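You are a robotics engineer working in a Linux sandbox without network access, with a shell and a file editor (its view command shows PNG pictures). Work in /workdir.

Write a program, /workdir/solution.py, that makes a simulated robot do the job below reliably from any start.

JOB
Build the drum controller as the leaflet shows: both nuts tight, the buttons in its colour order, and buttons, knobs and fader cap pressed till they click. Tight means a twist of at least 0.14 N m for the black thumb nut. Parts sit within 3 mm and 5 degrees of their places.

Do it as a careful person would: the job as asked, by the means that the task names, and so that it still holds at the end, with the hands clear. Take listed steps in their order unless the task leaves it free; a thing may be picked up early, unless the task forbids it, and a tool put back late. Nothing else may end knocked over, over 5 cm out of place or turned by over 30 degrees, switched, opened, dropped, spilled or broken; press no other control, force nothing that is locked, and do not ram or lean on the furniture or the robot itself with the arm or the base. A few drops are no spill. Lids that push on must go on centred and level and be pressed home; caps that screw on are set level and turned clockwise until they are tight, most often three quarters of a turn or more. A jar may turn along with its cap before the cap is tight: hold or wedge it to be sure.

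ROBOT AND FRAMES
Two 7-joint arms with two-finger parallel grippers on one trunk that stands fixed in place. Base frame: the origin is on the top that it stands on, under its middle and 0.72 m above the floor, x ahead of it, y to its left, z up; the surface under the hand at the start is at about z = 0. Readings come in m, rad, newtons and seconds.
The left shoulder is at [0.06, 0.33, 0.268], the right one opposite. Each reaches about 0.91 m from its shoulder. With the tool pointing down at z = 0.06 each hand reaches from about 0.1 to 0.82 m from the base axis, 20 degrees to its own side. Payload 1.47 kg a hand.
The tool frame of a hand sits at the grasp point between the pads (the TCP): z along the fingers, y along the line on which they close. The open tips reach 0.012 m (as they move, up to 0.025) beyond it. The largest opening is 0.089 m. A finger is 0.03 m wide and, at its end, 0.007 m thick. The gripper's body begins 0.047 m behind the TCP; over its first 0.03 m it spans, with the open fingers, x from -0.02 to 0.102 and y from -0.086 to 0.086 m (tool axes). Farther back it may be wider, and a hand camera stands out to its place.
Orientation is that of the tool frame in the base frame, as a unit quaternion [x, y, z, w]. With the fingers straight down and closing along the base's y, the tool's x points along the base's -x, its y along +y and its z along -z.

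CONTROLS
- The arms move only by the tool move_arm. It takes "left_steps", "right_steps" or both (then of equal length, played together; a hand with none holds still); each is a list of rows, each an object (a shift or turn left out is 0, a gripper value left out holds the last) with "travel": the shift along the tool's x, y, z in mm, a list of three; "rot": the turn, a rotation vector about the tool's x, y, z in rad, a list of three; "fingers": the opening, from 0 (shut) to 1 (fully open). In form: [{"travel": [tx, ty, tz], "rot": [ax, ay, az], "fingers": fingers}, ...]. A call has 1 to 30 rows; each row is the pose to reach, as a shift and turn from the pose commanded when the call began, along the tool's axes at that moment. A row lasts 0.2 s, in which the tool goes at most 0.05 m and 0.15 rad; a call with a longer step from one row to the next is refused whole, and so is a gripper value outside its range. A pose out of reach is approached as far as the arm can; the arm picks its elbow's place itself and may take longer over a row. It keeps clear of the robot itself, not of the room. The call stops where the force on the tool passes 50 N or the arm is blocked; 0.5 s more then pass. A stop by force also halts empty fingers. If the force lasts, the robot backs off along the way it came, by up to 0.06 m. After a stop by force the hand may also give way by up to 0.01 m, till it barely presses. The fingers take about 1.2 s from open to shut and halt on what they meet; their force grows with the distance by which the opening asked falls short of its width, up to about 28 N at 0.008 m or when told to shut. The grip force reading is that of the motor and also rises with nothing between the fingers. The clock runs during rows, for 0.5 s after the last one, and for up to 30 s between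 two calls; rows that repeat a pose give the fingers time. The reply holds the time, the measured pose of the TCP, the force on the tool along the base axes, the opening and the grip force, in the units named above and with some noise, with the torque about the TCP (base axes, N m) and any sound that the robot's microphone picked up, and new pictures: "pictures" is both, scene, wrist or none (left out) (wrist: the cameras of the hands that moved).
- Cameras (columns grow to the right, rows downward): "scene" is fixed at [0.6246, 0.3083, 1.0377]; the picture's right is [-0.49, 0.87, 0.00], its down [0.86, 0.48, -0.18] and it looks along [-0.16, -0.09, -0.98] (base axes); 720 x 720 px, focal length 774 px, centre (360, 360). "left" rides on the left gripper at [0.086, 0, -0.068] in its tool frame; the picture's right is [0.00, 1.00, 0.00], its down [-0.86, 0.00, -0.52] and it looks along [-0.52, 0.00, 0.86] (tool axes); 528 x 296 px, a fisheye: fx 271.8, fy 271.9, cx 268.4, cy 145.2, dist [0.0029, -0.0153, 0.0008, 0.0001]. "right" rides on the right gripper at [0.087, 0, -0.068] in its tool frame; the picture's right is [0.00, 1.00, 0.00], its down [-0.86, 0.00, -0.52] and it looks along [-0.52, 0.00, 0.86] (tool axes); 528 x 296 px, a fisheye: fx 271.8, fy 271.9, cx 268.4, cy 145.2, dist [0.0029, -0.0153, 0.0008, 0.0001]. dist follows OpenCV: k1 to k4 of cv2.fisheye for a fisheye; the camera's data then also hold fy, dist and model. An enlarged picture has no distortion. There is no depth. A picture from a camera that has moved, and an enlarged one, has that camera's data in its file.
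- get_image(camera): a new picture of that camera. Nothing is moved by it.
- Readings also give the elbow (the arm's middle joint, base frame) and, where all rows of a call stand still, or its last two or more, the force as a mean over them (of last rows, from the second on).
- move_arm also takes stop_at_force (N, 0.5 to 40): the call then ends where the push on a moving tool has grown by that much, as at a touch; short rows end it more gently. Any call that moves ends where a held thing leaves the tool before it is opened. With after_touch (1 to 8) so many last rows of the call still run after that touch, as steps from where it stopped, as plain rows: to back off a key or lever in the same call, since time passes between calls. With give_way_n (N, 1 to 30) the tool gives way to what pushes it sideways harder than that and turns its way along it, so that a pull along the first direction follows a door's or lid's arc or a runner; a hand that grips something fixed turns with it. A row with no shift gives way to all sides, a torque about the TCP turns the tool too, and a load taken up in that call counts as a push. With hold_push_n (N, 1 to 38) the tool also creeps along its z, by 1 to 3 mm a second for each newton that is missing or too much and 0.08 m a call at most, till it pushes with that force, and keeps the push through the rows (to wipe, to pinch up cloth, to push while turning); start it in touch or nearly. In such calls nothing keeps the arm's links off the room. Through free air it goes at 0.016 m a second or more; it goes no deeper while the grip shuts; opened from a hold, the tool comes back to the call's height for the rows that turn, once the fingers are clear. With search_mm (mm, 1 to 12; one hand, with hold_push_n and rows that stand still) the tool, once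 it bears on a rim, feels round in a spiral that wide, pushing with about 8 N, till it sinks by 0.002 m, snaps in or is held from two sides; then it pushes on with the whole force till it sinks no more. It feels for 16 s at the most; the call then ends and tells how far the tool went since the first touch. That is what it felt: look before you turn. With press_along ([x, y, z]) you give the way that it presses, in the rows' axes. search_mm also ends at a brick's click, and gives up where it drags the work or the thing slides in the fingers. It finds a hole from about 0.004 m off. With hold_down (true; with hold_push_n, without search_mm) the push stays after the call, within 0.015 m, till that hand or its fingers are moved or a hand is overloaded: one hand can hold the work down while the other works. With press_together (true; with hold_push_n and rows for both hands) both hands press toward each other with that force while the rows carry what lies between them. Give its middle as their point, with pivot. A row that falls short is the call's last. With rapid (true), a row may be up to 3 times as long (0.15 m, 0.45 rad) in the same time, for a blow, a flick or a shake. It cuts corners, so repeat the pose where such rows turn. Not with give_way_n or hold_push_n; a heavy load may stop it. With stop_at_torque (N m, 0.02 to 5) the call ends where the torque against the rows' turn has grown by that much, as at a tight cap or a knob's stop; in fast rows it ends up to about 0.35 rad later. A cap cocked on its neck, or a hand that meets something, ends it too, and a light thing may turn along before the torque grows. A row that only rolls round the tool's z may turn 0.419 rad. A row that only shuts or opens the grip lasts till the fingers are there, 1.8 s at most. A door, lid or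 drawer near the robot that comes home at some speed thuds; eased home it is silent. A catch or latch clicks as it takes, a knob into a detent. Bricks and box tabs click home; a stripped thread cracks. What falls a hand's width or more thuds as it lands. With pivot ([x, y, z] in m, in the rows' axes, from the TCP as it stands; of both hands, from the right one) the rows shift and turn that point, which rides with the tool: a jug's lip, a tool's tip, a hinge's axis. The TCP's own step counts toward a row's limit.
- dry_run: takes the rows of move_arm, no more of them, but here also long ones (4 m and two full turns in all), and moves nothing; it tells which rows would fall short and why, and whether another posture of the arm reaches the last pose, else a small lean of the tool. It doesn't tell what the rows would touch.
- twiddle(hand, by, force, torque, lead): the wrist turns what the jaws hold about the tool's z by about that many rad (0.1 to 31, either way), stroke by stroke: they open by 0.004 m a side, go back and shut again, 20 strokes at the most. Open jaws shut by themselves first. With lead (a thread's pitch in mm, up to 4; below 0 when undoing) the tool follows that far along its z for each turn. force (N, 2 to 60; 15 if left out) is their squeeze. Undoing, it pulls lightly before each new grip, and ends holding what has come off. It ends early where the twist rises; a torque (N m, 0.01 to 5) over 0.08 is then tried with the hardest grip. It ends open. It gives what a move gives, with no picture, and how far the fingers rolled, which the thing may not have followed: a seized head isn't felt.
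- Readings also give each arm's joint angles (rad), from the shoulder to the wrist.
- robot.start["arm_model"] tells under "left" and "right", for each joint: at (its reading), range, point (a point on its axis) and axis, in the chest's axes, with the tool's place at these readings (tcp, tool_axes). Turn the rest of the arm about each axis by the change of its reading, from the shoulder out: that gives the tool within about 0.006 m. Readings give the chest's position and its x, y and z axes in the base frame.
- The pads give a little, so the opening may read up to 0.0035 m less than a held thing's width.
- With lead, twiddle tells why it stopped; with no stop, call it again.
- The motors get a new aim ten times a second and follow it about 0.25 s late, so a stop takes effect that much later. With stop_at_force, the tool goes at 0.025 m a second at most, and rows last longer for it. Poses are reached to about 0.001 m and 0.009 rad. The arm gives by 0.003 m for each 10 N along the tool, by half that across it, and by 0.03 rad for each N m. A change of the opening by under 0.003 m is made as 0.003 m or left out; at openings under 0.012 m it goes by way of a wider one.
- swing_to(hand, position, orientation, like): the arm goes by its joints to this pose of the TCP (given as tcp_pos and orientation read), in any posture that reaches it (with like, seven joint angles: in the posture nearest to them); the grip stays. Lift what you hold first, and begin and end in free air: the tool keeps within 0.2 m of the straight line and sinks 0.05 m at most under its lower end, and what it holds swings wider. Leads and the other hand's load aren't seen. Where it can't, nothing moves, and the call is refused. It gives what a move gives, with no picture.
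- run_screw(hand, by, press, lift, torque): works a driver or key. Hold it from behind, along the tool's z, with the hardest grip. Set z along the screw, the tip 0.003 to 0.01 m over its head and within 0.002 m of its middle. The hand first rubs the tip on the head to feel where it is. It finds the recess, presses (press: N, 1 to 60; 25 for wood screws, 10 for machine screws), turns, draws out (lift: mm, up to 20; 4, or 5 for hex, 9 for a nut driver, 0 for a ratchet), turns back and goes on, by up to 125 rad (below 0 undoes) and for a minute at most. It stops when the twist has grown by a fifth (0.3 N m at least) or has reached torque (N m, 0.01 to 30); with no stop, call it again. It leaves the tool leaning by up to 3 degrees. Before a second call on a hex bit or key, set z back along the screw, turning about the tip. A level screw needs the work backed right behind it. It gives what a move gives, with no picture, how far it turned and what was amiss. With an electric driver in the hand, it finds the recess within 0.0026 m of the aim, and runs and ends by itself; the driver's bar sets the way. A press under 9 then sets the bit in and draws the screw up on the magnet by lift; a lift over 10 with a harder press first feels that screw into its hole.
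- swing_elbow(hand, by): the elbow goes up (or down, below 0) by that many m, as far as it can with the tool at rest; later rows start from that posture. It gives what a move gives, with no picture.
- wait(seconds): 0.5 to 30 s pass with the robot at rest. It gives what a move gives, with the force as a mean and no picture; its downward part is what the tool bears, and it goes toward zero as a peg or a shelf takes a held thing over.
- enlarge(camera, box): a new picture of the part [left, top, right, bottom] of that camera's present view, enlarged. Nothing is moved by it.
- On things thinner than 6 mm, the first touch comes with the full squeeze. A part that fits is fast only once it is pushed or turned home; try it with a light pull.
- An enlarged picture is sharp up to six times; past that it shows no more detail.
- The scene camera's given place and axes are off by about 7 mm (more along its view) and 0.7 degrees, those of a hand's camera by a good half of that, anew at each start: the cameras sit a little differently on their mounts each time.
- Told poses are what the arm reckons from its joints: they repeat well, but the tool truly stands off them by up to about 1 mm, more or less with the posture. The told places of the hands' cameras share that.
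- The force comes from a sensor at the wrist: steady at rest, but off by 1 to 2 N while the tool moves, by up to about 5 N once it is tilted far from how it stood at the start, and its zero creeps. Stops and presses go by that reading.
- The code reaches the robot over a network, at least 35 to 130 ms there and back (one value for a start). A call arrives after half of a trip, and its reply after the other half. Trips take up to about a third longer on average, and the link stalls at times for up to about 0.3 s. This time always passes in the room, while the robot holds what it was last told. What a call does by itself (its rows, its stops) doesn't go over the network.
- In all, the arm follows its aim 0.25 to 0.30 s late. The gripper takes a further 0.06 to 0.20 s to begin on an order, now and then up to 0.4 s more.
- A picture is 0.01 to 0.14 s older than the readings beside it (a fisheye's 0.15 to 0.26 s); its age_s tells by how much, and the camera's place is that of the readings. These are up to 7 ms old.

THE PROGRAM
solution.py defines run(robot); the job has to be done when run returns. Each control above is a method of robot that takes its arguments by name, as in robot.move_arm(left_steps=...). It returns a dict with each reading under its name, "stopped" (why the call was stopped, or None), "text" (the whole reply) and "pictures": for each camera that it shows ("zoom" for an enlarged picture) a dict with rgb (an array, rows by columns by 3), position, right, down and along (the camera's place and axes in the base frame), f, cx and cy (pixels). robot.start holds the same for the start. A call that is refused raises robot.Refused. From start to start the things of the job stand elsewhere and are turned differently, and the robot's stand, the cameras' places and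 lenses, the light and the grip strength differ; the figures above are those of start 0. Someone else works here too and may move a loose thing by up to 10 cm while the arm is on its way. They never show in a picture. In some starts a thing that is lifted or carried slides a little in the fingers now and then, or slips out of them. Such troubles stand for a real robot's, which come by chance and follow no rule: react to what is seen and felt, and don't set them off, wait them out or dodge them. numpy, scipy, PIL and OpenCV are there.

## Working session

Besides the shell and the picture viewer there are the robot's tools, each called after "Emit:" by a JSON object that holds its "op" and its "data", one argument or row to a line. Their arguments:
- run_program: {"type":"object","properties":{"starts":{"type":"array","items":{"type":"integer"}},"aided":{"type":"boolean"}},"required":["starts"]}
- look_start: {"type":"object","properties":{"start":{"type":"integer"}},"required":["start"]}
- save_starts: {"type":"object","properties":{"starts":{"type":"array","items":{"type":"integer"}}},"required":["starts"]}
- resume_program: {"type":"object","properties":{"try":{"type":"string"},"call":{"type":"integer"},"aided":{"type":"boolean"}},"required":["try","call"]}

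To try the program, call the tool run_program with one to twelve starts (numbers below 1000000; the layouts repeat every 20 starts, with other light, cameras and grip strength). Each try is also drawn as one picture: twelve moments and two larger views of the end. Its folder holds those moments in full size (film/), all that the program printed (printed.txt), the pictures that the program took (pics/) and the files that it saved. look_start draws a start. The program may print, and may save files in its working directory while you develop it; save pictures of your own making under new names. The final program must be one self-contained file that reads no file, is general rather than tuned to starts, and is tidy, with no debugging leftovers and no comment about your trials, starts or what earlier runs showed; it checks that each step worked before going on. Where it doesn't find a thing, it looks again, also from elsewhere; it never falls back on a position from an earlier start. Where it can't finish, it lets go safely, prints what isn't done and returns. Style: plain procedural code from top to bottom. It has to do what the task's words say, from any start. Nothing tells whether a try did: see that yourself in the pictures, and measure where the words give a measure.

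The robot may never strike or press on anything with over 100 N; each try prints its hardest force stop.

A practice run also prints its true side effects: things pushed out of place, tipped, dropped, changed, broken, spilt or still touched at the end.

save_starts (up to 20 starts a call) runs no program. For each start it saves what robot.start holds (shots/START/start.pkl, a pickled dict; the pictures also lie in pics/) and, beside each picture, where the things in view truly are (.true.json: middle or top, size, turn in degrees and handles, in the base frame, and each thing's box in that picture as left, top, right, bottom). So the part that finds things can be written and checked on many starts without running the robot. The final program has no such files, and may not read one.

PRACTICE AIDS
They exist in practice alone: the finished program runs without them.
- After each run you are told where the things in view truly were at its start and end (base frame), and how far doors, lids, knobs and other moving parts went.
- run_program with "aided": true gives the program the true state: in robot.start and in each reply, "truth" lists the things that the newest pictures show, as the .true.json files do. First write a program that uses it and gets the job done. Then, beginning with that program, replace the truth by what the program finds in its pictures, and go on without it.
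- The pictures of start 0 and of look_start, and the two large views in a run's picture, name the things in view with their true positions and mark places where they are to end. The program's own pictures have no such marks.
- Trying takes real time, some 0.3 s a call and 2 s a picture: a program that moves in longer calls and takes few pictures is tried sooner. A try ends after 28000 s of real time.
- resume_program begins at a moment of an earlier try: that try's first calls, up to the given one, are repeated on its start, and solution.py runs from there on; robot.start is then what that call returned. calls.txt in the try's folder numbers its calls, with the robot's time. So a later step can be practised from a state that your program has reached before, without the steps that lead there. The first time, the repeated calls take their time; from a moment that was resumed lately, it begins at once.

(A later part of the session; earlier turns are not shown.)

```bash
cd /workdir && cat src/10_head.py src/20_geometry.py src/30_arm.py src/35_world.py src/40_motion.py
```

```text
"""Builds the drum controller: face plate, thumb nuts, buttons, knobs and fader cap.

Lengths are in metres and angles in radians. A pose is a 4 x 4 matrix. The frame of the case
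and of the face plate has x along the long side and y toward the knobs. The frame of a small
part has its origin in the middle of its foot and z toward its top. The left hand does the work.
"""
from collections import Counter
from contextlib import suppress
from types import SimpleNamespace

import cv2
import numpy as np
from scipy import ndimage
from scipy.optimize import least_squares
from scipy.spatial.transform import Rotation

MM = 0.001
DEG = np.pi / 180
UP = np.array([0.0, 0.0, 1.0])

# The work board, the case and the face plate.
BOARD_HALF = (0.35, 0.15)
BOARD_RIM = 0.004
BOARD_TOP = 0.009
CASE_HALF = (0.115, 0.075)
CASE_TOP = 0.045
CIRCUIT_TOP = 0.0253
PLATE_HALF = (0.113, 0.073)
PLATE_THICK = 0.003
PLATE_TOP = CASE_TOP + PLATE_THICK
SLOT_HALF = (0.026, 0.0025)
HANDLE_X = 0.099
HANDLE_WIDTH = 0.008
RAIL_TOP = 0.023
RAILS_X = (-0.281, -0.155)
PLATE_ON_RAILS = (-0.218, 0.025, RAIL_TOP + PLATE_THICK - BOARD_TOP)
LEAFLET_LEAN = 36 * DEG
LEAFLET_WIDTH = 0.42
TABLE_EDGE = -0.188
BUTTON_HOLES = np.array([(x, y) for y in (-2, -44) for x in (-63, -21, 21, 63)]) * MM
STUDS = np.array([(-99, 48), (99, 48)]) * MM
SHAFTS = np.array([(-60, 48), (-18, 48)]) * MM
LEVER = np.array([42, 48]) * MM

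# The hand.
FULL_OPENING = 0.089
SPARE_OPENING = 0.01
NUT_TORQUE = 0.2

# Fitting outlines: a clear edge in levels per pixel, and the leeway of a thing that stands level.
EDGE_STRENGTH = 4.0
EDGE_BLEED = 0.2 * MM
LEVEL = np.array([0.01, 0.01, 0, 0, 0, 0.2])
NEAR_LEVEL = np.array([0.01, 0.01, 0.0005, 0, 0, 0.2])
LOOSE = np.array([0.003, 0.003, 0.002, 0.15, 0.15, 0.15])
LOOSE_PLATE = np.array([0.001, 0.001, 0.001, 0.015, 0.015, 0.015])
IN_FINGERS = np.array([0.001, 0.0003, 0.0003, 0.003, 0.03, 0.003])

# Places on the board over which the hand's camera looks for parts.
STATIONS = [(-0.28, -0.11), (-0.28, 0.09), (-0.08, 0.09), (-0.08, -0.11),
            (0.12, -0.11), (0.12, 0.09), (0.32, 0.09), (0.32, -0.11)]
MIDDLE_STATIONS = [(0.03, 0), (-0.1, 0), (0.15, 0), (-0.22, 0), (0.03, 0.08), (0.03, -0.08)]
OUTER_STATIONS = [(x * side, 0.15 * side) for side in (1, -1) for x in (0.42, 0.21, 0, -0.21, -0.42)]


class Trouble(Exception):
    """A step did not work; the message tells what was amiss."""


# ---------------------------------------------------------------- geometry

def pose_of(position=(0, 0, 0), axes=np.eye(3)):
    pose = np.eye(4)
    pose[:3, :3] = axes
    pose[:3, 3] = position
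    return pose


def turn(x=0.0, y=0.0, z=0.0):
    """The pose that turns by this rotation vector."""
    return pose_of(axes=cv2.Rodrigues(np.array([x, y, z], float))[0])


def shift(x=0.0, y=0.0, z=0.0):
    return pose_of((x, y, z))


def level_pose(x, y, z, yaw):
    return shift(x, y, z) @ turn(z=yaw)


def yaw_of(pose):
    return np.arctan2(pose[1, 0], pose[0, 0])


def inverse(pose):
    return np.linalg.inv(pose)


def placed(pose, points):
    """Points of a frame, in the frame in which its pose is given."""
    return np.asarray(points) @ pose[:3, :3].T + pose[:3, 3]


def at_height(points, z):
    points = np.asarray(points, float)
    return np.concatenate([points, np.full(points.shape[:-1] + (1,), z)], -1)


def length(vectors):
    return np.linalg.norm(vectors, axis=-1)


def unit(vectors):
    return vectors / np.maximum(length(vectors), 1e-12)[..., None]


def rotation_vector(axes):
    return Rotation.from_matrix(axes).as_rotvec()


def angles(count):
    return np.arange(count) * 2 * np.pi / count


def circle(count):
    return np.stack([np.cos(angles(count)), np.sin(angles(count))], 1)


def hand_down(yaw, lean=0.0):
    """A hand that points down with its camera toward yaw, its fingers leaning that way."""
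    return turn(z=yaw) @ turn(x=np.pi) @ turn(y=lean)


# ---------------------------------------------------------------- arm model and obstacles

def read_arm(start, hand):
    model = start["arm_model"][hand]
    chest = pose_of(start["chest position"], np.transpose(start["chest axes"]))
    axis = unit(np.array(model["axis"]) @ chest[:3, :3].T)
    cross = np.array([np.cross(np.eye(3), a) for a in axis])
    tool = Rotation.from_matrix(np.transpose(model["tool_axes"])).as_matrix()
    return SimpleNamespace(at=np.array(model["at"]), limits=np.array(model["range"]), axis=axis,
                           cross=cross, point=placed(chest, model["point"]),
                           tool=chest @ pose_of(model["tcp"], tool))


def forward(arm, joints):
    """For rows of joint angles: the tool poses, and the axes and points of the joints."""
    link = np.tile(np.eye(4), (len(joints), 1, 1))
    axes, points = [], []
    for i in range(7):
        axes.append(link[:, :3, :3] @ arm.axis[i])
        points.append(link[:, :3, :3] @ arm.point[i] + link[:, :3, 3])
        angle = (joints[:, i] - arm.at[i])[:, None, None]
        step = np.tile(np.eye(4), (len(joints), 1, 1))
        step[:, :3, :3] += (np.sin(angle) * arm.cross[i]
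                            + (1 - np.cos(angle)) * (arm.cross[i] @ arm.cross[i]))
        step[:, :3, 3] = arm.point[i] - step[:, :3, :3] @ arm.point[i]
        link = link @ step
    return link @ arm.tool, np.stack(axes, 1), np.stack(points, 1)


def solve_joints(arm, tools, seeds, rounds=40):
    """Joint angles near the seeds that reach the tool poses, and which of them do."""
    joints = seeds.copy()
    low, high = arm.limits[:, 0] + 0.1, arm.limits[:, 1] - 0.1
    for i in range(rounds):
        reached, axes, points = forward(arm, joints)
        twist = rotation_vector(tools[:, :3, :3] @ reached[:, :3, :3].transpose(0, 2, 1))
        error = np.hstack([tools[:, :3, 3] - reached[:, :3, 3], 0.25 * twist])
        jacobian = np.concatenate([np.cross(axes, reached[:, None, :3, 3] - points),
                                   0.25 * axes], 2)
        square = jacobian.transpose(0, 2, 1) @ jacobian + 1e-4 * np.eye(6)
        upright = -0.2 * joints * [0, 0, 1, 0, 0.3, 0, 0] * (i < rounds - 10)
        wanted = error - np.einsum("nij,ni->nj", jacobian, upright)
        step = upright + (jacobian @ np.linalg.solve(square, wanted[..., None]))[..., 0]
        joints += step / np.maximum(1, np.abs(step).max(1, keepdims=True) / 0.4)
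        joints[:, :6] = np.clip(joints[:, :6], low[:6], high[:6])
        joints[:, 6] = (joints[:, 6] + np.pi) % (2 * np.pi) - np.pi
    return joints, (length(error) < 0.5 * MM) & (np.abs(joints[:, 6]) < high[6] - 0.1)


def fingertip(width):
    """How far the fingertips reach beyond the TCP at this opening."""
    return np.sqrt(0.055 ** 2 - (width / 2 - 0.009) ** 2) - 0.030


def finger_points(width):
    points = []
    for back in (0, 0.003, 0.007, 0.012, 0.019, 0.028, 0.04):
        for x in np.linspace(-0.015, 0.015, 9 if back < 0.01 else 5):
            for y in (width / 2, width / 2 + 0.007 + 0.15 * back):
                points += [(x, side * y, fingertip(width) - back) for side in (-1, 1)]
    return np.array(points)


def hand_balls(width):
    """Balls (x, y, z, radius) in the tool frame that cover the hand behind its fingers."""
    balls = [(0.097, 0, -0.078, 0.021), (0.07, 0, -0.10, 0.012),
             (0, 0, -0.15, 0.042), (0, 0, -0.19, 0.046)]
    for side in (-1, 1):
        balls += [(0, side * (width / 2 + 0.019), fingertip(width) - 0.05, 0.014),
                  (0, side * (width / 2 + 0.032), -0.048, 0.016)]
        balls += [(-0.05, side * 0.012, z, 0.009) for z in (-0.086, -0.111)]
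    balls += [(x, y, z, 0.02) for x in (-0.014, 0.016) for y in (-0.034, 0, 0.034)
              for z in (-0.066, -0.105)]
    return np.array(balls)


def arm_balls(arm, joints):
    """Middles and radii of balls that cover the elbow, the forearm and the wrist."""
    tools, axes, points = forward(arm, joints)
    elbow, wrist = points[:, 3], points[:, 5]
    forearm = axes[:, 4] * np.sign(np.sum(axes[:, 4] * (elbow - wrist), 1))[:, None]
    middles = [elbow, wrist + 0.29 * forearm, wrist + 0.2 * forearm, wrist + 0.1 * forearm, wrist,
               tools[:, :3, 3] - 0.245 * tools[:, :3, 2]]
    return np.stack(middles, 1), np.array([0.09, 0.07, 0.06, 0.075, 0.075, 0.055])


def box(pose, low, high):
    low, high = np.array(low), np.array(high)
    return inverse(pose @ shift(*(low + high) / 2)), (high - low) / 2, False


def cylinder(pose, radius, low, high):
    half = np.array([radius, (high - low) / 2])
    return inverse(pose @ shift(z=(low + high) / 2)), half, True


def solid_corners(solid, margin):
    to_solid, half, is_round = solid
    half = half + margin
    rim = half[0] * circle(16) if is_round else half[:2] * [(1, 1), (1, -1), (-1, 1), (-1, -1)]
    return placed(inverse(to_solid), np.vstack([at_height(rim, side * half[-1]) for side in (-1, 1)]))


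def clearance(solids, points):
    """The distance from each point to the nearest solid, below zero inside one."""
    nearest = np.full(points.shape[:-1], np.inf)
    for to_solid, half, is_round in solids:
        local = np.abs(placed(to_solid, points))
        if is_round:
            local = np.stack([np.hypot(local[..., 0], local[..., 1]), local[..., 2]], -1)
        outside = local - half
        nearest = np.minimum(nearest, length(np.maximum(outside, 0))
                             + np.minimum(outside.max(-1), 0))
    return nearest


def solids_near(solids, point, radius):
    return [solid for solid in solids if clearance([solid], np.array([point]))[0] < radius]


def carried(tools, points):
    return points @ tools[:, :3, :3].transpose(0, 2, 1) + tools[:, None, :3, 3]


def finger_room(solids, tools, width):
    return clearance(solids, carried(tools, finger_points(width))).min(1)


def hand_room(solids, tools, width):
    balls = hand_balls(width)
    return (clearance(solids, carried(tools, balls[:, :3])) - balls[:, 3]).min(1)


def arm_room(job, solids, joints):
    middles, radii = arm_balls(job.arm, joints)
    return (clearance(solids, middles) - radii).min(1)


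def postures(job, tools, solids):
    """The best posture for each tool pose, and its cost, infinite where there is none."""
    wrist = tools[:, :3, 3] - 0.245 * tools[:, :3, 2] - job.arm.point[0]
    best, costs = np.zeros((len(tools), 7)), np.full(len(tools), np.inf)
    for forearm_roll in (0.0, 1.2, -1.2):
        seeds = np.tile([0, 0.2, 0, 1.9, forearm_roll, 0.9, 0], (len(tools), 1))
        seeds[:, 0] = np.arctan2(wrist[:, 1], wrist[:, 0]) * job.arm.axis[0, 2]
        joints, reached = solve_joints(job.arm, tools, seeds)
        size = np.abs(joints)
        cost = (0.5 * size[:, 2] ** 2 + 0.25 * size[:, 4] ** 2 + 0.04 * size[:, 6] ** 2
                + 4 * np.maximum(size[:, 6] - 2.4, 0) + 4 * np.maximum(0.9 - joints[:, 3], 0)
                + 4 * np.maximum(joints[:, 3] - 2.85, 0) + np.maximum(size[:, 0] - 1.4, 0))
        cost[~reached | (joints[:, 3] < 0.55) | (arm_room(job, solids, joints) < 0.005)] = np.inf
        best[cost < costs] = joints[cost < costs]
        costs = np.minimum(cost, costs)
    return best, costs


def plate_solids(plate):
    return [box(plate, (*np.negative(PLATE_HALF), -PLATE_THICK), (*PLATE_HALF, 0))] + handle_solids(plate)


def handle_solids(plate):
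    return [box(plate, (x - 0.0045, -0.061, 0), (x + 0.0045, 0.009, 0.028)) for x in (-HANDLE_X, HANDLE_X)]


def pin_solids(case):
    return [cylinder(case @ shift(*pin), 0.004, 0, 0.015) for pin in (*STUDS, *SHAFTS, LEVER)]


def large_solids(job):
    """The space behind the robot, its trunk, the arm's column, the leaflet, case and plate."""
    column = shift(*job.arm.point[0, :2])
    solids = [box(np.eye(4), (-2, -2, 0), (-0.2, 2, 2)),
              cylinder(np.eye(4), 0.07, 0, 1),
              cylinder(column, 0.065, 0, 0.02),
              cylinder(column, 0.052, 0, 0.16),
              cylinder(column, 0.068, 0.16, 0.34)]
    if job.leaflet is not None:
        solids.append(job.leaflet)
    if job.case is not None:
        solids.append(box(job.case, (*np.negative(CASE_HALF), -0.04), (*CASE_HALF, 0)))
        solids += pin_solids(job.case)
    if job.plate is not None:
        solids += plate_solids(job.plate)
    return solids


def leaflet_solid(foot, left, right):
    return box(foot @ turn(x=-LEAFLET_LEAN), (left, 0, 0), (right, 0.3, 0.335))


def rail_solids(job):
    return [box(job.board, (x - 0.007, -0.05, 0), (x + 0.007, 0.1, RAIL_TOP - BOARD_TOP)) for x in RAILS_X]


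def supports(job):
    """The table, the board with its rails, and the large things."""
    solids = [box(np.eye(4), (-2, -2, -1), (2, 2, 0))] + large_solids(job)
    if job.board is not None:
        solids += [box(job.board, (*np.negative(BOARD_HALF), -0.03), (*BOARD_HALF, 0))] + rail_solids(job)
    return solids


def obstacles(job, without=None):
    """Everything known to stand in the hand's way, but for one part."""
    return supports(job) + part_solids(part for part in job.parts + job.fitted if part is not without)


# ---------------------------------------------------------------- moving the hand

def command(job, name, **arguments):
    """Calls a control of the robot and keeps its readings and what it heard."""
    try:
        reply = getattr(job.robot, name)(**arguments)
    except job.robot.Refused as refusal:
        raise Trouble(f"the robot refused a call ({refusal})") from None
    if "left_tcp_pos" in reply:
        job.reading = reply
    job.sounds += str(reply.get("heard", ""))
    return reply


def tool_pose(job):
    axes = Rotation.from_quat(job.reading["left_orientation"]).as_matrix()
    return pose_of(job.reading["left_tcp_pos"], axes)


def joint_angles(job):
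    return np.array(job.reading["left_joint angles"])


def opening(job):
    return job.reading["left_width"]


def rest(job, seconds=1.0):
    """Lets the arm settle. Gives the upward force on the tool."""
    return command(job, "wait", seconds=seconds)["left_wrist_force"][2]


def set_fingers(job, width):
    share = float(np.clip(width / FULL_OPENING, 0, 1))
    return command(job, "move_arm", left_steps=[{"fingers": share}])


def rows_toward(start, goal, pace):
    step = inverse(start) @ goal
    travel, twist = step[:3, 3], rotation_vector(step[:3, :3])
    count = int(np.clip(np.ceil(max(length(travel) / pace, length(twist) / 0.1)), 1, 30))
    return [{"travel": (travel / MM * share).tolist(), "rot": (twist * share).tolist()}
            for share in np.arange(1, count + 1) / count]


def glide(job, goal, pace=0.02, touch=None):
    """Moves the tool straight to a pose. Tells whether a force stopped it on the way."""
    if length(job.aim[:3, 3] - tool_pose(job)[:3, 3]) > 4 * MM:
        job.aim = tool_pose(job)
    guard = {} if touch is None else {"stop_at_force": touch}
    reply = command(job, "move_arm", left_steps=rows_toward(job.aim, goal, pace), **guard)
    job.aim = tool_pose(job) if reply["stopped"] else goal
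    return bool(reply["stopped"])


def swing(job, joints, goal):
    quaternion = Rotation.from_matrix(goal[:3, :3]).as_quat()
    reply = command(job, "swing_to", hand="left", position=goal[:3, 3].tolist(),
                    orientation=quaternion.tolist(), like=joints.tolist())
    job.aim = tool_pose(job) if reply["stopped"] else goal
    if reply["stopped"]:
        raise Trouble("the arm was stopped on its way")


def way_is_clear(job, solids, start, end, load):
    joints = start + np.linspace(0, 1, 40)[:, None] * (end - start)
    tools = forward(job.arm, joints)[0]
    room = np.minimum.reduce([finger_room(solids, tools, opening(job)),
                              hand_room(solids, tools, opening(job)),
                              arm_room(job, solids, joints),
                              clearance(solids, carried(tools, load)).min(1)])
    ramp = np.minimum(room[0] + np.linspace(-3, 60, 40) * MM, room[-1] + np.linspace(60, -3, 40) * MM)
    return np.all(room > np.minimum(ramp, 0.015))


def posture_near(job, joints, tool):
    return solve_joints(job.arm, tool[None], joints[None], rounds=10)[0][0]


def raised(job, joints, height):
    """A posture near the given one with the tool that much higher."""
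    return posture_near(job, joints, shift(z=height) @ forward(job.arm, joints[None])[0][0])


def travel(job, goal, joints=None, load=np.zeros((1, 3))):
    """Swings the tool to a pose in free air, over what stands between. The load is points in
    the tool frame."""
    solids = obstacles(job)
    if joints is None:
        (joints,), (cost,) = postures(job, goal[None], solids)
        if not np.isfinite(cost):
            raise Trouble("a pose is out of reach")
    now = joint_angles(job)
    middle = (now + joints) / 2
    ways = [[now, joints]]
    for height in (0.03, 0.06, 0.1, 0.15, 0.22):
        first, last = raised(job, now, height), raised(job, joints, height)
        ways += [[now, raised(job, middle, height), joints], [now, first, joints],
                 [now, last, joints], [now, first, last, joints]]
    for way in ways:
        if all(way_is_clear(job, solids, a, b, load) for a, b in zip(way, way[1:])):
            break
    else:
        raise Trouble("no clear way leads to a pose")
    stops = []
    for a, b in zip(way, way[1:]):
        pieces = int(np.ceil(np.abs(b - a)[:6].max() / 1.2 + 1e-6))
        stops += [a + (b - a) * (i + 1) / pieces for i in range(pieces)]
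    for stop in stops[:-1]:
        swing(job, stop, forward(job.arm, stop[None])[0][0])
    swing(job, joints, goal)


def park_right_arm(job):
    """Lifts the right hand over the leaflet and turns that arm away from the work."""
    start = job.robot.start
    arm = read_arm(start, "right")
    tool = shift(z=max(0.42 - arm.tool[2, 3], 0)) @ arm.tool
    command(job, "move_arm", right_steps=rows_toward(arm.tool, tool, 0.03))
    joints = np.array(job.reading["right_joint angles"])
    reach = tool[:3, 3] - arm.point[0]
    joints[0] -= (np.arctan2(reach[1], reach[0]) + 0.2) * arm.axis[0, 2]
    tool = forward(arm, joints[None])[0][0]
    command(job, "swing_to", hand="right", position=tool[:3, 3].tolist(),
            orientation=Rotation.from_matrix(tool[:3, :3]).as_quat().tolist(), like=joints.tolist())
```

```bash
cd /workdir && cat src/50_camera.py src/55_colour.py src/60_assembly.py
```

```text
# ---------------------------------------------------------------- pictures

def camera_pose(picture):
    axes = np.transpose([picture["right"], picture["down"], picture["along"]])
    return pose_of(picture["position"], Rotation.from_matrix(axes).as_matrix())


def view_of(picture, correction):
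    """An undistorted picture with its camera's pose, as told and as corrected."""
    told = camera_pose(picture)
    return SimpleNamespace(told=told, pose=told @ correction, focal=picture["f"],
                           centre=np.array([picture["cx"], picture["cy"]]) - 0.5,
                           rgb=np.asarray(picture["rgb"], np.float32))


def project(view, points):
    local = (np.asarray(points) - view.pose[:3, 3]) @ view.pose[:3, :3]
    return view.centre + view.focal * local[..., :2] / np.maximum(local[..., 2:], 1e-3)


def on_plane(view, pixels, z):
    """Where the rays through these pixels meet the level z."""
    rays = at_height((pixels - view.centre) / view.focal, 1) @ view.pose[:3, :3].T
    return view.pose[:3, 3] + rays * ((z - view.pose[2, 3]) / np.minimum(rays[..., 2:], -1e-3))


def pixels_per_metre(view, point):
    return view.focal / placed(inverse(view.pose), point)[2]


def sample(image, pixels, outside=np.nan):
    pixels = np.clip(pixels, -1e4, 1e4).astype(np.float32)
    return cv2.remap(image, pixels[..., 0], pixels[..., 1], cv2.INTER_LINEAR,
                     borderMode=cv2.BORDER_CONSTANT, borderValue=(outside,) * 4)


def grid_on(pose, half, step):
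    """Points of a grid on the plane z = 0 of a pose; rows run along y, columns along x."""
    x, y = (np.arange(-round(h / step), round(h / step) + 1) * step for h in half)
    return placed(pose, at_height(np.stack(np.meshgrid(x, y), -1), 0))


def flattened(view, image, grid):
    """The image as it lies on a grid, not-a-number where it does not reach."""
    middle = grid[grid.shape[0] // 2, grid.shape[1] // 2]
    spacing = length(grid[0, 1] - grid[0, 0]) * pixels_per_metre(view, middle)
    if 1.5 < spacing < 20:
        image = cv2.GaussianBlur(image, (0, 0), 0.4 * spacing)
    return sample(image, project(view, grid))


def enlarged(job, camera, pixel, half, correction):
    rows, columns = np.shape(job.robot.start["pictures"][camera]["rgb"])[:2]
    half = int(np.clip(half, 44, rows // 2))
    u, v = (int(np.clip(p, half, size - half)) for p, size in zip(pixel, (columns, rows)))
    reply = command(job, "enlarge", camera=camera, box=[u - half, v - half, u + half, v + half])
    return view_of(reply["pictures"]["zoom"], correction)


def hand_view(job, point, radius):
    """An enlarged picture from the hand's camera of that much around a point."""
    lens, tool = job.robot.start["pictures"]["left"], tool_pose(job)
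    local = placed(inverse(tool @ job.mount @ job.correction), point)
    off_axis = np.arctan2(length(local[:2]), local[2])
    pixel = np.array([lens["cx"], lens["cy"]]) + lens["f"] * off_axis * unit(local[:2])
    half = lens["f"] * np.arctan(radius / length(local))
    view = enlarged(job, "left", pixel, half, job.correction)
    view.hidden = finger_mask(view, tool, opening(job))
    return view


def finger_mask(view, tool, width):
    mask = np.zeros(view.rgb.shape[:2], np.uint8)
    tip = fingertip(width)
    body = [(x, y, z) for x in (-0.034, 0.034) for y in (-0.052, 0.052) for z in (-0.046, -0.085)]
    fill_hull(mask, project(view, placed(tool, body)))
    for side in (-1, 1):
        finger = [(x, side * (width / 2 + y), z) for x in (-0.0168, 0.0168)
                  for y, z in ((-0.0008, tip + 0.001), (0.009, tip + 0.001), (0.013, tip - 0.04),
                               (-0.0008, tip - 0.04))]
        knuckle = [(x, side * (width / 2 + y), z) for x in (-0.017, 0.017)
                   for y, z in ((-0.001, tip - 0.036), (0.018, tip - 0.036), (0.05, -0.05), (-0.02, -0.05))]
        for corners in (finger, knuckle):
            fill_hull(mask, project(view, placed(tool, corners)))
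    return mask > 0


def fill_hull(mask, pixels):
    hull = cv2.convexHull(np.clip(pixels, -3e4, 3e4).astype(np.float32))
    cv2.fillConvexPoly(mask, np.round(hull * 16).astype(np.int32), 1, shift=4)


def without_solids(view, solids):
    """The view in which these solids count as hiding what lies behind them."""
    mask = view.hidden.astype(np.uint8)
    for solid in solids:
        corners = solid_corners(solid, MM)
        if placed(inverse(view.pose), corners)[:, 2].min() > 0.01:
            fill_hull(mask, project(view, corners))
    return SimpleNamespace(**{**vars(view), "hidden": mask > 0})


def scene_view(job):
    view = view_of(command(job, "get_image", camera="scene")["pictures"]["scene"], np.eye(4))
    view.hidden = np.zeros(view.rgb.shape[:2], bool)
    return view


def looking_poses(job, point, distance, yaws, leans):
    """Tool poses from which the hand's camera sees a point, a little above its axis."""
    ahead = placed(job.mount, unit(np.array([0, -0.1, 1])) * distance)
    return np.array([shift(*point) @ hand_down(yaw, lean) @ shift(*-ahead)
                     for yaw in yaws for lean in leans])


def go_to_best(job, tools, penalties=0.0):
    """Travels to the handiest of these tool poses and comes to rest there."""
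    solids = obstacles(job)
    joints, costs = postures(job, tools, solids)
    costs = costs + penalties + 0.05 * length(joints - joint_angles(job))
    room = np.minimum(finger_room(solids, tools, opening(job)), hand_room(solids, tools, opening(job)))
    costs[room < 0.015] = np.inf
    for i in np.argsort(costs)[:4]:
        if np.isfinite(costs[i]):
            try:
                travel(job, tools[i], joints[i])
            except Trouble:
                continue
            rest(job)
            return
    raise Trouble("no pose to look from is in reach")


def look_down_at(job, point, distance, yaws=angles(24)):
    """Brings the hand's camera over a point, as straight above it as the arm allows."""
    leans = np.radians([25, 10, 40, -5, -20, -35])
    tools = looking_poses(job, point, distance, yaws, leans)
    go_to_best(job, tools, np.tile(2 * (leans - 25 * DEG) ** 2, len(yaws)))


def find_edges(image, pixels, normals, reach):
    """Searches along each normal for the strongest edge, a rising one in a plain image and
    any in a coloured one. Gives the offsets in pixels and the edges' strengths."""
    steps = np.arange(-np.ceil(reach) - 2, np.ceil(reach) + 2.1, 0.5)
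    profiles = sample(image, pixels[:, None] + steps[:, None] * normals[:, None])
    slopes = ndimage.gaussian_filter1d(profiles, 1.6, axis=1, order=1, truncate=2.5)[:, 3:-3] * 2
    slopes = np.nan_to_num(length(slopes) if slopes.ndim == 3 else slopes)
    steps = steps[3:-3]
    peaks = (slopes[:, 1:-1] >= slopes[:, :-2]) & (slopes[:, 1:-1] > slopes[:, 2:])
    merit = slopes[:, 1:-1] * peaks * np.exp(-0.5 * (steps[1:-1] / reach) ** 2)
    rows, best = np.arange(len(pixels)), merit.argmax(1) + 1
    before, peak, after = (slopes[rows, best + i] for i in (-1, 0, 1))
    fraction = 0.5 * (after - before) / np.maximum(2 * peak - before - after, 1e-9)
    return steps[best] + 0.5 * np.clip(fraction, -1, 1), peak * (merit.max(1) > 0)


def nudged(pose, change):
    """The pose shifted and turned about its own origin by six numbers along the base axes."""
    return pose_of(pose[:3, 3] + change[:3], turn(*change[3:])[:3, :3] @ pose[:3, :3])


def fit_outline(pose, sights, outline, reaches, leeway):
    """Moves a pose until its outline lies on edges in the pictures. A sight is a view and its
    image, the leeway tells how free each of the six motions is. Gives the pose and the share of
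    the outline in view that has an edge on it."""
    for reach in reaches:
        slopes, gaps, weights = [], [], []
        for view, image in sights:
            points, normals = outline(view, pose)
            pixels = project(view, points)
            seen = sample((~view.hidden).astype(np.float32), pixels[:, None], 0)[:, 0] > 0.99
            if seen.sum() < 5:
                continue
            points, normals, pixels = points[seen], normals[seen], pixels[seen]
            scale = pixels_per_metre(view, pose[:3, 3])
            offsets, strengths = find_edges(image, pixels, normals, max(reach * scale, 1.5))
            local = placed(inverse(pose), points)
            moved = [project(view, placed(nudged(pose, 1e-4 * e), local)) for e in np.eye(6)]
            slopes.append(np.einsum("kni,ni->nk", moved - pixels, normals) / 1e-4 / scale)
            gaps.append(offsets / scale)
            weights.append(np.clip(strengths / EDGE_STRENGTH, 0, 1) ** 2)
        if not gaps:
            return pose, 0.0
        gaps, weights = np.hstack(gaps), np.hstack(weights)
        slopes = np.column_stack([np.vstack(slopes) * leeway, np.full(len(gaps), EDGE_BLEED)])
        change = np.zeros(7)
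        for spread in np.array([1, 0.5, 0.3, 0.2]) * reach:
            trust = weights / (1 + ((gaps - slopes @ change) / spread) ** 2) ** 2 / MM ** 2
            change = np.linalg.solve((slopes.T * trust) @ slopes + np.eye(7), (slopes.T * trust) @ gaps)
        pose = nudged(pose, change[:6] * leeway)
    return pose, np.mean(weights * (np.abs(gaps - slopes @ change) < 0.5 * reach))


# ---------------------------------------------------------------- colours

# Shades as (red over green, blue over green, brightness), in logarithms against the blue board.
PALETTE = {
    "board": [(0, 0, 0), (0.07, -0.06, -0.5), (0.1, -0.08, -0.75), (0.05, -0.02, -0.9)],
    "wood": [(0.44, -0.53, 0.3), (0.47, -0.58, -0.2), (0.5, -0.6, -0.7), (0.33, -0.48, 0.5)],
    "floor": [(0.36, -0.4, 0)],
    "white": [(0.24, -0.27, 0.7), (0.3, -0.35, 0.4)],
    "black": [(0.28, -0.24, -0.5), (0.2, -0.14, -1.2), (0.42, -0.33, -1.3)],
    "blue": [(-0.2, 0.2, 0), (-0.25, 0.23, -0.6)],
    "green": [(-0.4, -0.7, -0.4), (-0.05, -0.5, 0.2)],
    "red": [(1.25, -0.4, -0.4), (0.9, -0.3, 0.1)],
    "orange": [(0.68, -0.7, 0.25), (0.87, -0.95, -0.4)],
    "yellow": [(0.28, -0.9, 0.4), (0.47, -1.25, -0.1)],
}


def shades(job, view, blur=1.0):
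    """A picture as shades, in which light and shadow count for less than colour."""
    logs = np.log((cv2.GaussianBlur(view.rgb, (0, 0), blur) + 6) / (job.board_rgb + 6))
    return (logs @ [[1, 0, 0.1], [-1, -1, 0.1], [0, 1, 0.1]]).astype(np.float32)


def likeness(job, view):
    """For each colour, by how much each pixel is nearer to it than to any other."""
    image = shades(job, view)
    gaps = [np.min([length(image - np.float32(shade) * np.float32([1, 1, 0.3])) for shade in group], 0)
            for group in PALETTE.values()]
    first, second = np.sort(gaps, 0)[:2]
    return {colour: np.where(gap == first, second, first) - gap - view.hidden for colour, gap in zip(PALETTE, gaps)}


def board_colour(views, board):
    grid = grid_on(board, np.subtract(BOARD_HALF, 0.02), 5 * MM)
    rgb = np.nan_to_num(np.vstack([sample(view.rgb, project(view, grid)) for view in views]))
    return np.median(rgb[(rgb[..., 2] > 1.05 * rgb[..., 0]) & (rgb[..., 2] > rgb[..., 1])], 0)


# ---------------------------------------------------------------- finding the large things

def blueness(view):
    return 100 * np.log((view.rgb[..., 2] + 8) / (view.rgb[..., 0] + 8))


def rectangle_edge(half, step):
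    """Points on a rectangle's sides and their inward normals."""
    points, normals = [], []
    for axis in (0, 1):
        along = np.arange(-half[1 - axis] + step, half[1 - axis] - step / 2, step)
        for side in (-1, 1):
            points += [np.roll((side * half[axis], a), axis) for a in along]
            normals += [np.roll((-side, 0), axis)] * len(along)
    return np.array(points), np.array(normals, float)


def flat_outline(points, normals):
    """The outline of a flat figure, in the form that fit_outline asks for."""
    along = normals[:, ::-1] * [1, -1]

    def outline(view, pose):
        spots, ahead, inside = (project(view, placed(pose, at_height(points + 1e-4 * step, 0)))
                                for step in (0, along, normals))
        across = unit(ahead - spots)[:, ::-1] * [1, -1]
        across *= np.sign(np.sum(across * (inside - spots), 1))[:, None]
        return placed(pose, at_height(points, 0)), across
    return outline


def find_board(view):
    """The rough pose of the blue work board, its y axis toward the leaflet, or None."""
    step = 4 * MM
    grid = grid_on(shift(0.55, 0.2, BOARD_TOP), (0.6, 0.5), step)
    blue = np.nan_to_num(flattened(view, blueness(view), grid), nan=-99) > 12
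    blue = ndimage.binary_opening(ndimage.binary_closing(blue, iterations=1))
    labels, count = ndimage.label(blue)
    if count == 0:
        return None
    largest = labels == np.argmax(np.bincount(labels[blue]))
    middle, sides, angle = cv2.minAreaRect(grid[largest][:, :2].astype(np.float32))
    if abs(max(sides) - 2 * BOARD_HALF[0]) > 0.08 or abs(min(sides) - 2 * BOARD_HALF[1]) > 0.06:
        return None
    yaw = angle * DEG + (sides[0] < sides[1]) * np.pi / 2
    return level_pose(*middle, BOARD_TOP, yaw + np.pi * (np.cos(yaw) > 0))


def ring_response(view, grid):
    """How much the circuit board looks like a contact ring around each point of a grid."""
    step = length(grid[0, 1] - grid[0, 0])
    radii = length(grid_on(np.eye(4), (0.01, 0.01), step))
    template = np.clip((0.85 * MM - np.abs(radii - 6.35 * MM)) / step + 0.5, 0, 1)
    template += np.clip((2 * MM - radii) / step + 0.5, 0, 1)
    yellow = np.nan_to_num(flattened(view, view.rgb[..., 0] - 0.6 * view.rgb[..., 2], grid))
    yellow += (np.indices(yellow.shape).sum(0) % 2).astype(np.float32) * 4
    match = cv2.matchTemplate(yellow, template.astype(np.float32), cv2.TM_CCOEFF_NORMED)
    return np.pad(match, len(template) // 2)


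def find_rings(view, around, half):
    """The middles of the contact rings in view within so much of a point."""
    grid = grid_on(shift(*around[:2], CIRCUIT_TOP), (half, half), 0.4 * MM)
    match = ring_response(view, grid)
    rings = []
    for row, column in np.argwhere((match == ndimage.maximum_filter(match, 31)) & (match > 0.6)):
        ring = grid[row, column].copy()
        for axis, (a, b, c) in enumerate((match[row, column - 1:column + 2], match[row - 1:row + 2, column])):
            ring[axis] += 0.4 * MM * 0.5 * (c - a) / max(2 * b - a - c, 1e-6)
        rings.append(ring)
    return np.reshape(rings, (-1, 3))


def greenness_at(view, points):
    rgb = sample(view.rgb, project(view, points)[:, None])[:, 0] + 8
    return np.nansum(np.log(rgb[:, 1] / rgb[:, 0]) > 0.03)


def find_case(view, around, half=0.16):
    """The pose of the open case from its contact rings, and the rings that belong to it."""
    rings = find_rings(view, around, half)
    circuit = at_height([(x, y) for x in np.linspace(-0.07, 0.07, 8) for y in (0.017, 0.025)],
                        CIRCUIT_TOP - CASE_TOP)
    best, most = (None, [], []), 5
    for a in rings:
        for b in rings[np.abs(length(rings - a) - 0.042) < 2.5 * MM]:
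            for hole in BUTTON_HOLES:
                case = level_pose(*a[:2], CASE_TOP, np.arctan2(*(b - a)[1::-1])) @ shift(*-hole)
                gaps = length(placed(case, at_height(BUTTON_HOLES, 0))[:, None, :2] - rings[:, :2])
                found = gaps.min(1) < 5 * MM
                if found.sum() >= 5:
                    merit = found.sum() + greenness_at(view, placed(case, circuit)) / 8
                    if merit > most:
                        best, most = (case, np.flatnonzero(found), rings[gaps.argmin(1)[found]]), merit
    case, numbers, rings = best
    if case is not None:
        model, seen = BUTTON_HOLES[numbers] @ [1, 1j], rings[:, :2] @ [1, 1j]
        yaw = np.angle(np.vdot(model - model.mean(), seen - seen.mean()))
        middle = seen.mean() - np.exp(1j * yaw) * model.mean()
        case = level_pose(middle.real, middle.imag, CASE_TOP, yaw)
    return case, numbers, rings


def solve_calibration(sightings, case):
    """The camera's true place on its mount and the case's pose, from rings seen in several
    views, and how far the rings are then off in each view."""
    def poses(x):
        return shift(*x[:3]) @ turn(*x[3:6]), nudged(case, np.array([*x[6:9], 0, 0, x[9]]))

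    def gaps(x):
        correction, pose = poses(x)
        rings = placed(pose, at_height(BUTTON_HOLES, CIRCUIT_TOP - CASE_TOP))
        for view, _, _ in sightings:
            view.pose = view.told @ correction
        return [(project(view, rings[numbers]) - pixels) / pixels_per_metre(view, pose[:3, 3])
                for view, numbers, pixels in sightings]

    def residuals(x):
        views = [np.vstack([(gap - gap.mean(0)) / (0.06 * MM), gap.mean(0) / (0.2 * MM)]) for gap in gaps(x)]
        return np.hstack([np.vstack(views).ravel(), x[:3] / 0.004, x[3:6] / 0.007, x[8] / (0.5 * MM)])

    x = least_squares(residuals, np.zeros(10), x_scale=MM, loss="soft_l1").x
    return (*poses(x), np.array([length(gap).mean() for gap in gaps(x)]))


def calibrate_camera(job):
    """Looks at the case's contact rings from all round to learn how the camera sits."""
    middle = placed(job.case, (0, -0.023, CIRCUIT_TOP - CASE_TOP))
    outward = np.arctan2(*(middle - job.arm.point[0])[1::-1])
    sightings = []
    for yaw, lean, distance in ((-130, 0, 0.2), (-65, 0, 0.2), (0, 0, 0.2), (0, -20, 0.22),
                                (65, 0, 0.2), (130, 0, 0.2), (90, 0, 0.3)):
        try:
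            go_to_best(job, looking_poses(job, middle, distance, [outward + yaw * DEG], [lean * DEG]))
        except Trouble:
            continue
        view = hand_view(job, middle, 0.085)
        case, numbers, rings = find_case(view, middle, 0.1)
        if case is None or length(case[:3, 3] - job.case[:3, 3]) > 0.02:
            continue
        sightings.append((view, numbers, project(view, rings)))
    if len(sightings) < 5:
        raise Trouble("the contact rings were seen too seldom")
    correction, case, gaps = solve_calibration(sightings, job.case)
    if gaps.max() > 1.2 * MM:
        raise Trouble("the views of the contact rings disagree")
    job.correction, job.case = correction, level_pose(*case[:2, 3], CASE_TOP, yaw_of(case))


def plate_edge():
    """Points on the edges of the plate's face and normals that point onto the face."""
    slot, into_slot = rectangle_edge(SLOT_HALF, 1.25 * MM)
    pieces = [rectangle_edge(PLATE_HALF, 5 * MM), (LEVER + slot, -into_slot)]
    for middles, radius, count in ((BUTTON_HOLES, 0.0121, 28), (STUDS, 0.0034, 12), (SHAFTS, 0.004, 12)):
        pieces += [(middle + radius * circle(count), circle(count)) for middle in middles]
    return [np.vstack(column) for column in zip(*pieces)]


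def search_plate(view, around, yaws):
    """The level pose near a point at which the plate's edges best match the picture."""
    step = 1.5 * MM
    grid = grid_on(shift(*around), (0.25, 0.25), step)
    red = flattened(view, np.where(view.hidden, np.nan, np.log(view.rgb[..., 0] + 10)), grid)
    slopes = np.nan_to_num(np.dstack([ndimage.gaussian_filter(red, 1.0, order=order, truncate=2)
                                      for order in ((0, 1), (1, 0))]))
    slopes = (slopes / (length(slopes)[..., None] + 0.03)).astype(np.float32)
    size, most, best = round(0.14 / step), -np.inf, None
    for yaw in yaws:
        points, normals = (vectors @ turn(z=yaw)[:2, :2].T for vectors in plate_edge())
        kernel = np.zeros((2 * size + 1, 2 * size + 1, 2), np.float32)
        np.add.at(kernel, tuple(np.round(points / step).astype(int).T[::-1] + size), normals)
        _, merit, _, (column, row) = cv2.minMaxLoc(cv2.matchTemplate(slopes, kernel, cv2.TM_CCORR))
        if merit > most:
            most, best = merit, level_pose(*grid[row + size, column + size], yaw)
    return best


def fit_plate(view, plate, leeway, reaches):
    sights = [(without_solids(view, handle_solids(plate)), view.rgb[..., 0])]
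    return fit_outline(plate, sights, flat_outline(*plate_edge()), np.array(reaches) * MM, leeway)


def fit_loose_plate(view, plate):
    """Fits the plate in all six motions, from a rough pose."""
    plate, _ = fit_plate(view, plate, LOOSE_PLATE, (15, 12, 10, 8, 8, 6, 6, 5, 4, 3))
    return fit_plate(view, plate, 3 * LOOSE_PLATE, (2, 2, 1, 0.7, 0.7))


def case_shows(job, view):
    """Whether the wooden rim of the case shows where it is expected."""
    rim = at_height(rectangle_edge(np.subtract(CASE_HALF, 4 * MM), 2 * MM)[0], 0)
    redness = np.where(view.hidden, np.nan, view.rgb[..., 0] - view.rgb[..., 1:].max(2))
    redness = sample(redness, project(view, placed(job.case, rim))[:, None])
    return np.sum(redness > -3) >= 3 * np.sum(redness <= -3)


def fit_board(views, board):
    sights = [(view, blueness(view)) for view in views]
    edge = flat_outline(*rectangle_edge(np.subtract(BOARD_HALF, BOARD_RIM), 5 * MM))
    return fit_outline(board, sights, edge, np.array([30, 20, 10, 5, 3]) * MM, 3 * LEVEL)


def find_leaflet(job, views):
    """The leaflet as a solid, from the white paper behind the board, or None."""
    ground = job.board @ shift(z=-BOARD_TOP)
    grid = grid_on(ground @ shift(y=0.26), (0.4, 0.1), 2 * MM)
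    paper = np.any([sample(likeness(job, view)["white"], project(view, grid), 0) > 0
                    for view in views], 0)
    labels, _ = ndimage.label(ndimage.binary_opening(ndimage.binary_closing(paper), iterations=2))
    points = placed(inverse(ground), grid[(labels > 0) & (np.bincount(labels.ravel())[labels] > 400)])
    if len(points) == 0:
        return None
    feet = []
    for yaw in np.radians(np.arange(-30, 31)):
        local = placed(turn(z=-yaw), points)
        feet.append((yaw, local[local[:, 1] < local[:, 1].min() + 6 * MM]))
    yaw, foot = max(feet, key=lambda entry: len(entry[1]))
    return leaflet_solid(ground @ turn(z=yaw) @ shift(y=foot[:, 1].min() - 5 * MM),
                         foot[:, 0].max() - LEAFLET_WIDTH - 0.03, foot[:, 0].min() + LEAFLET_WIDTH + 0.03)
```

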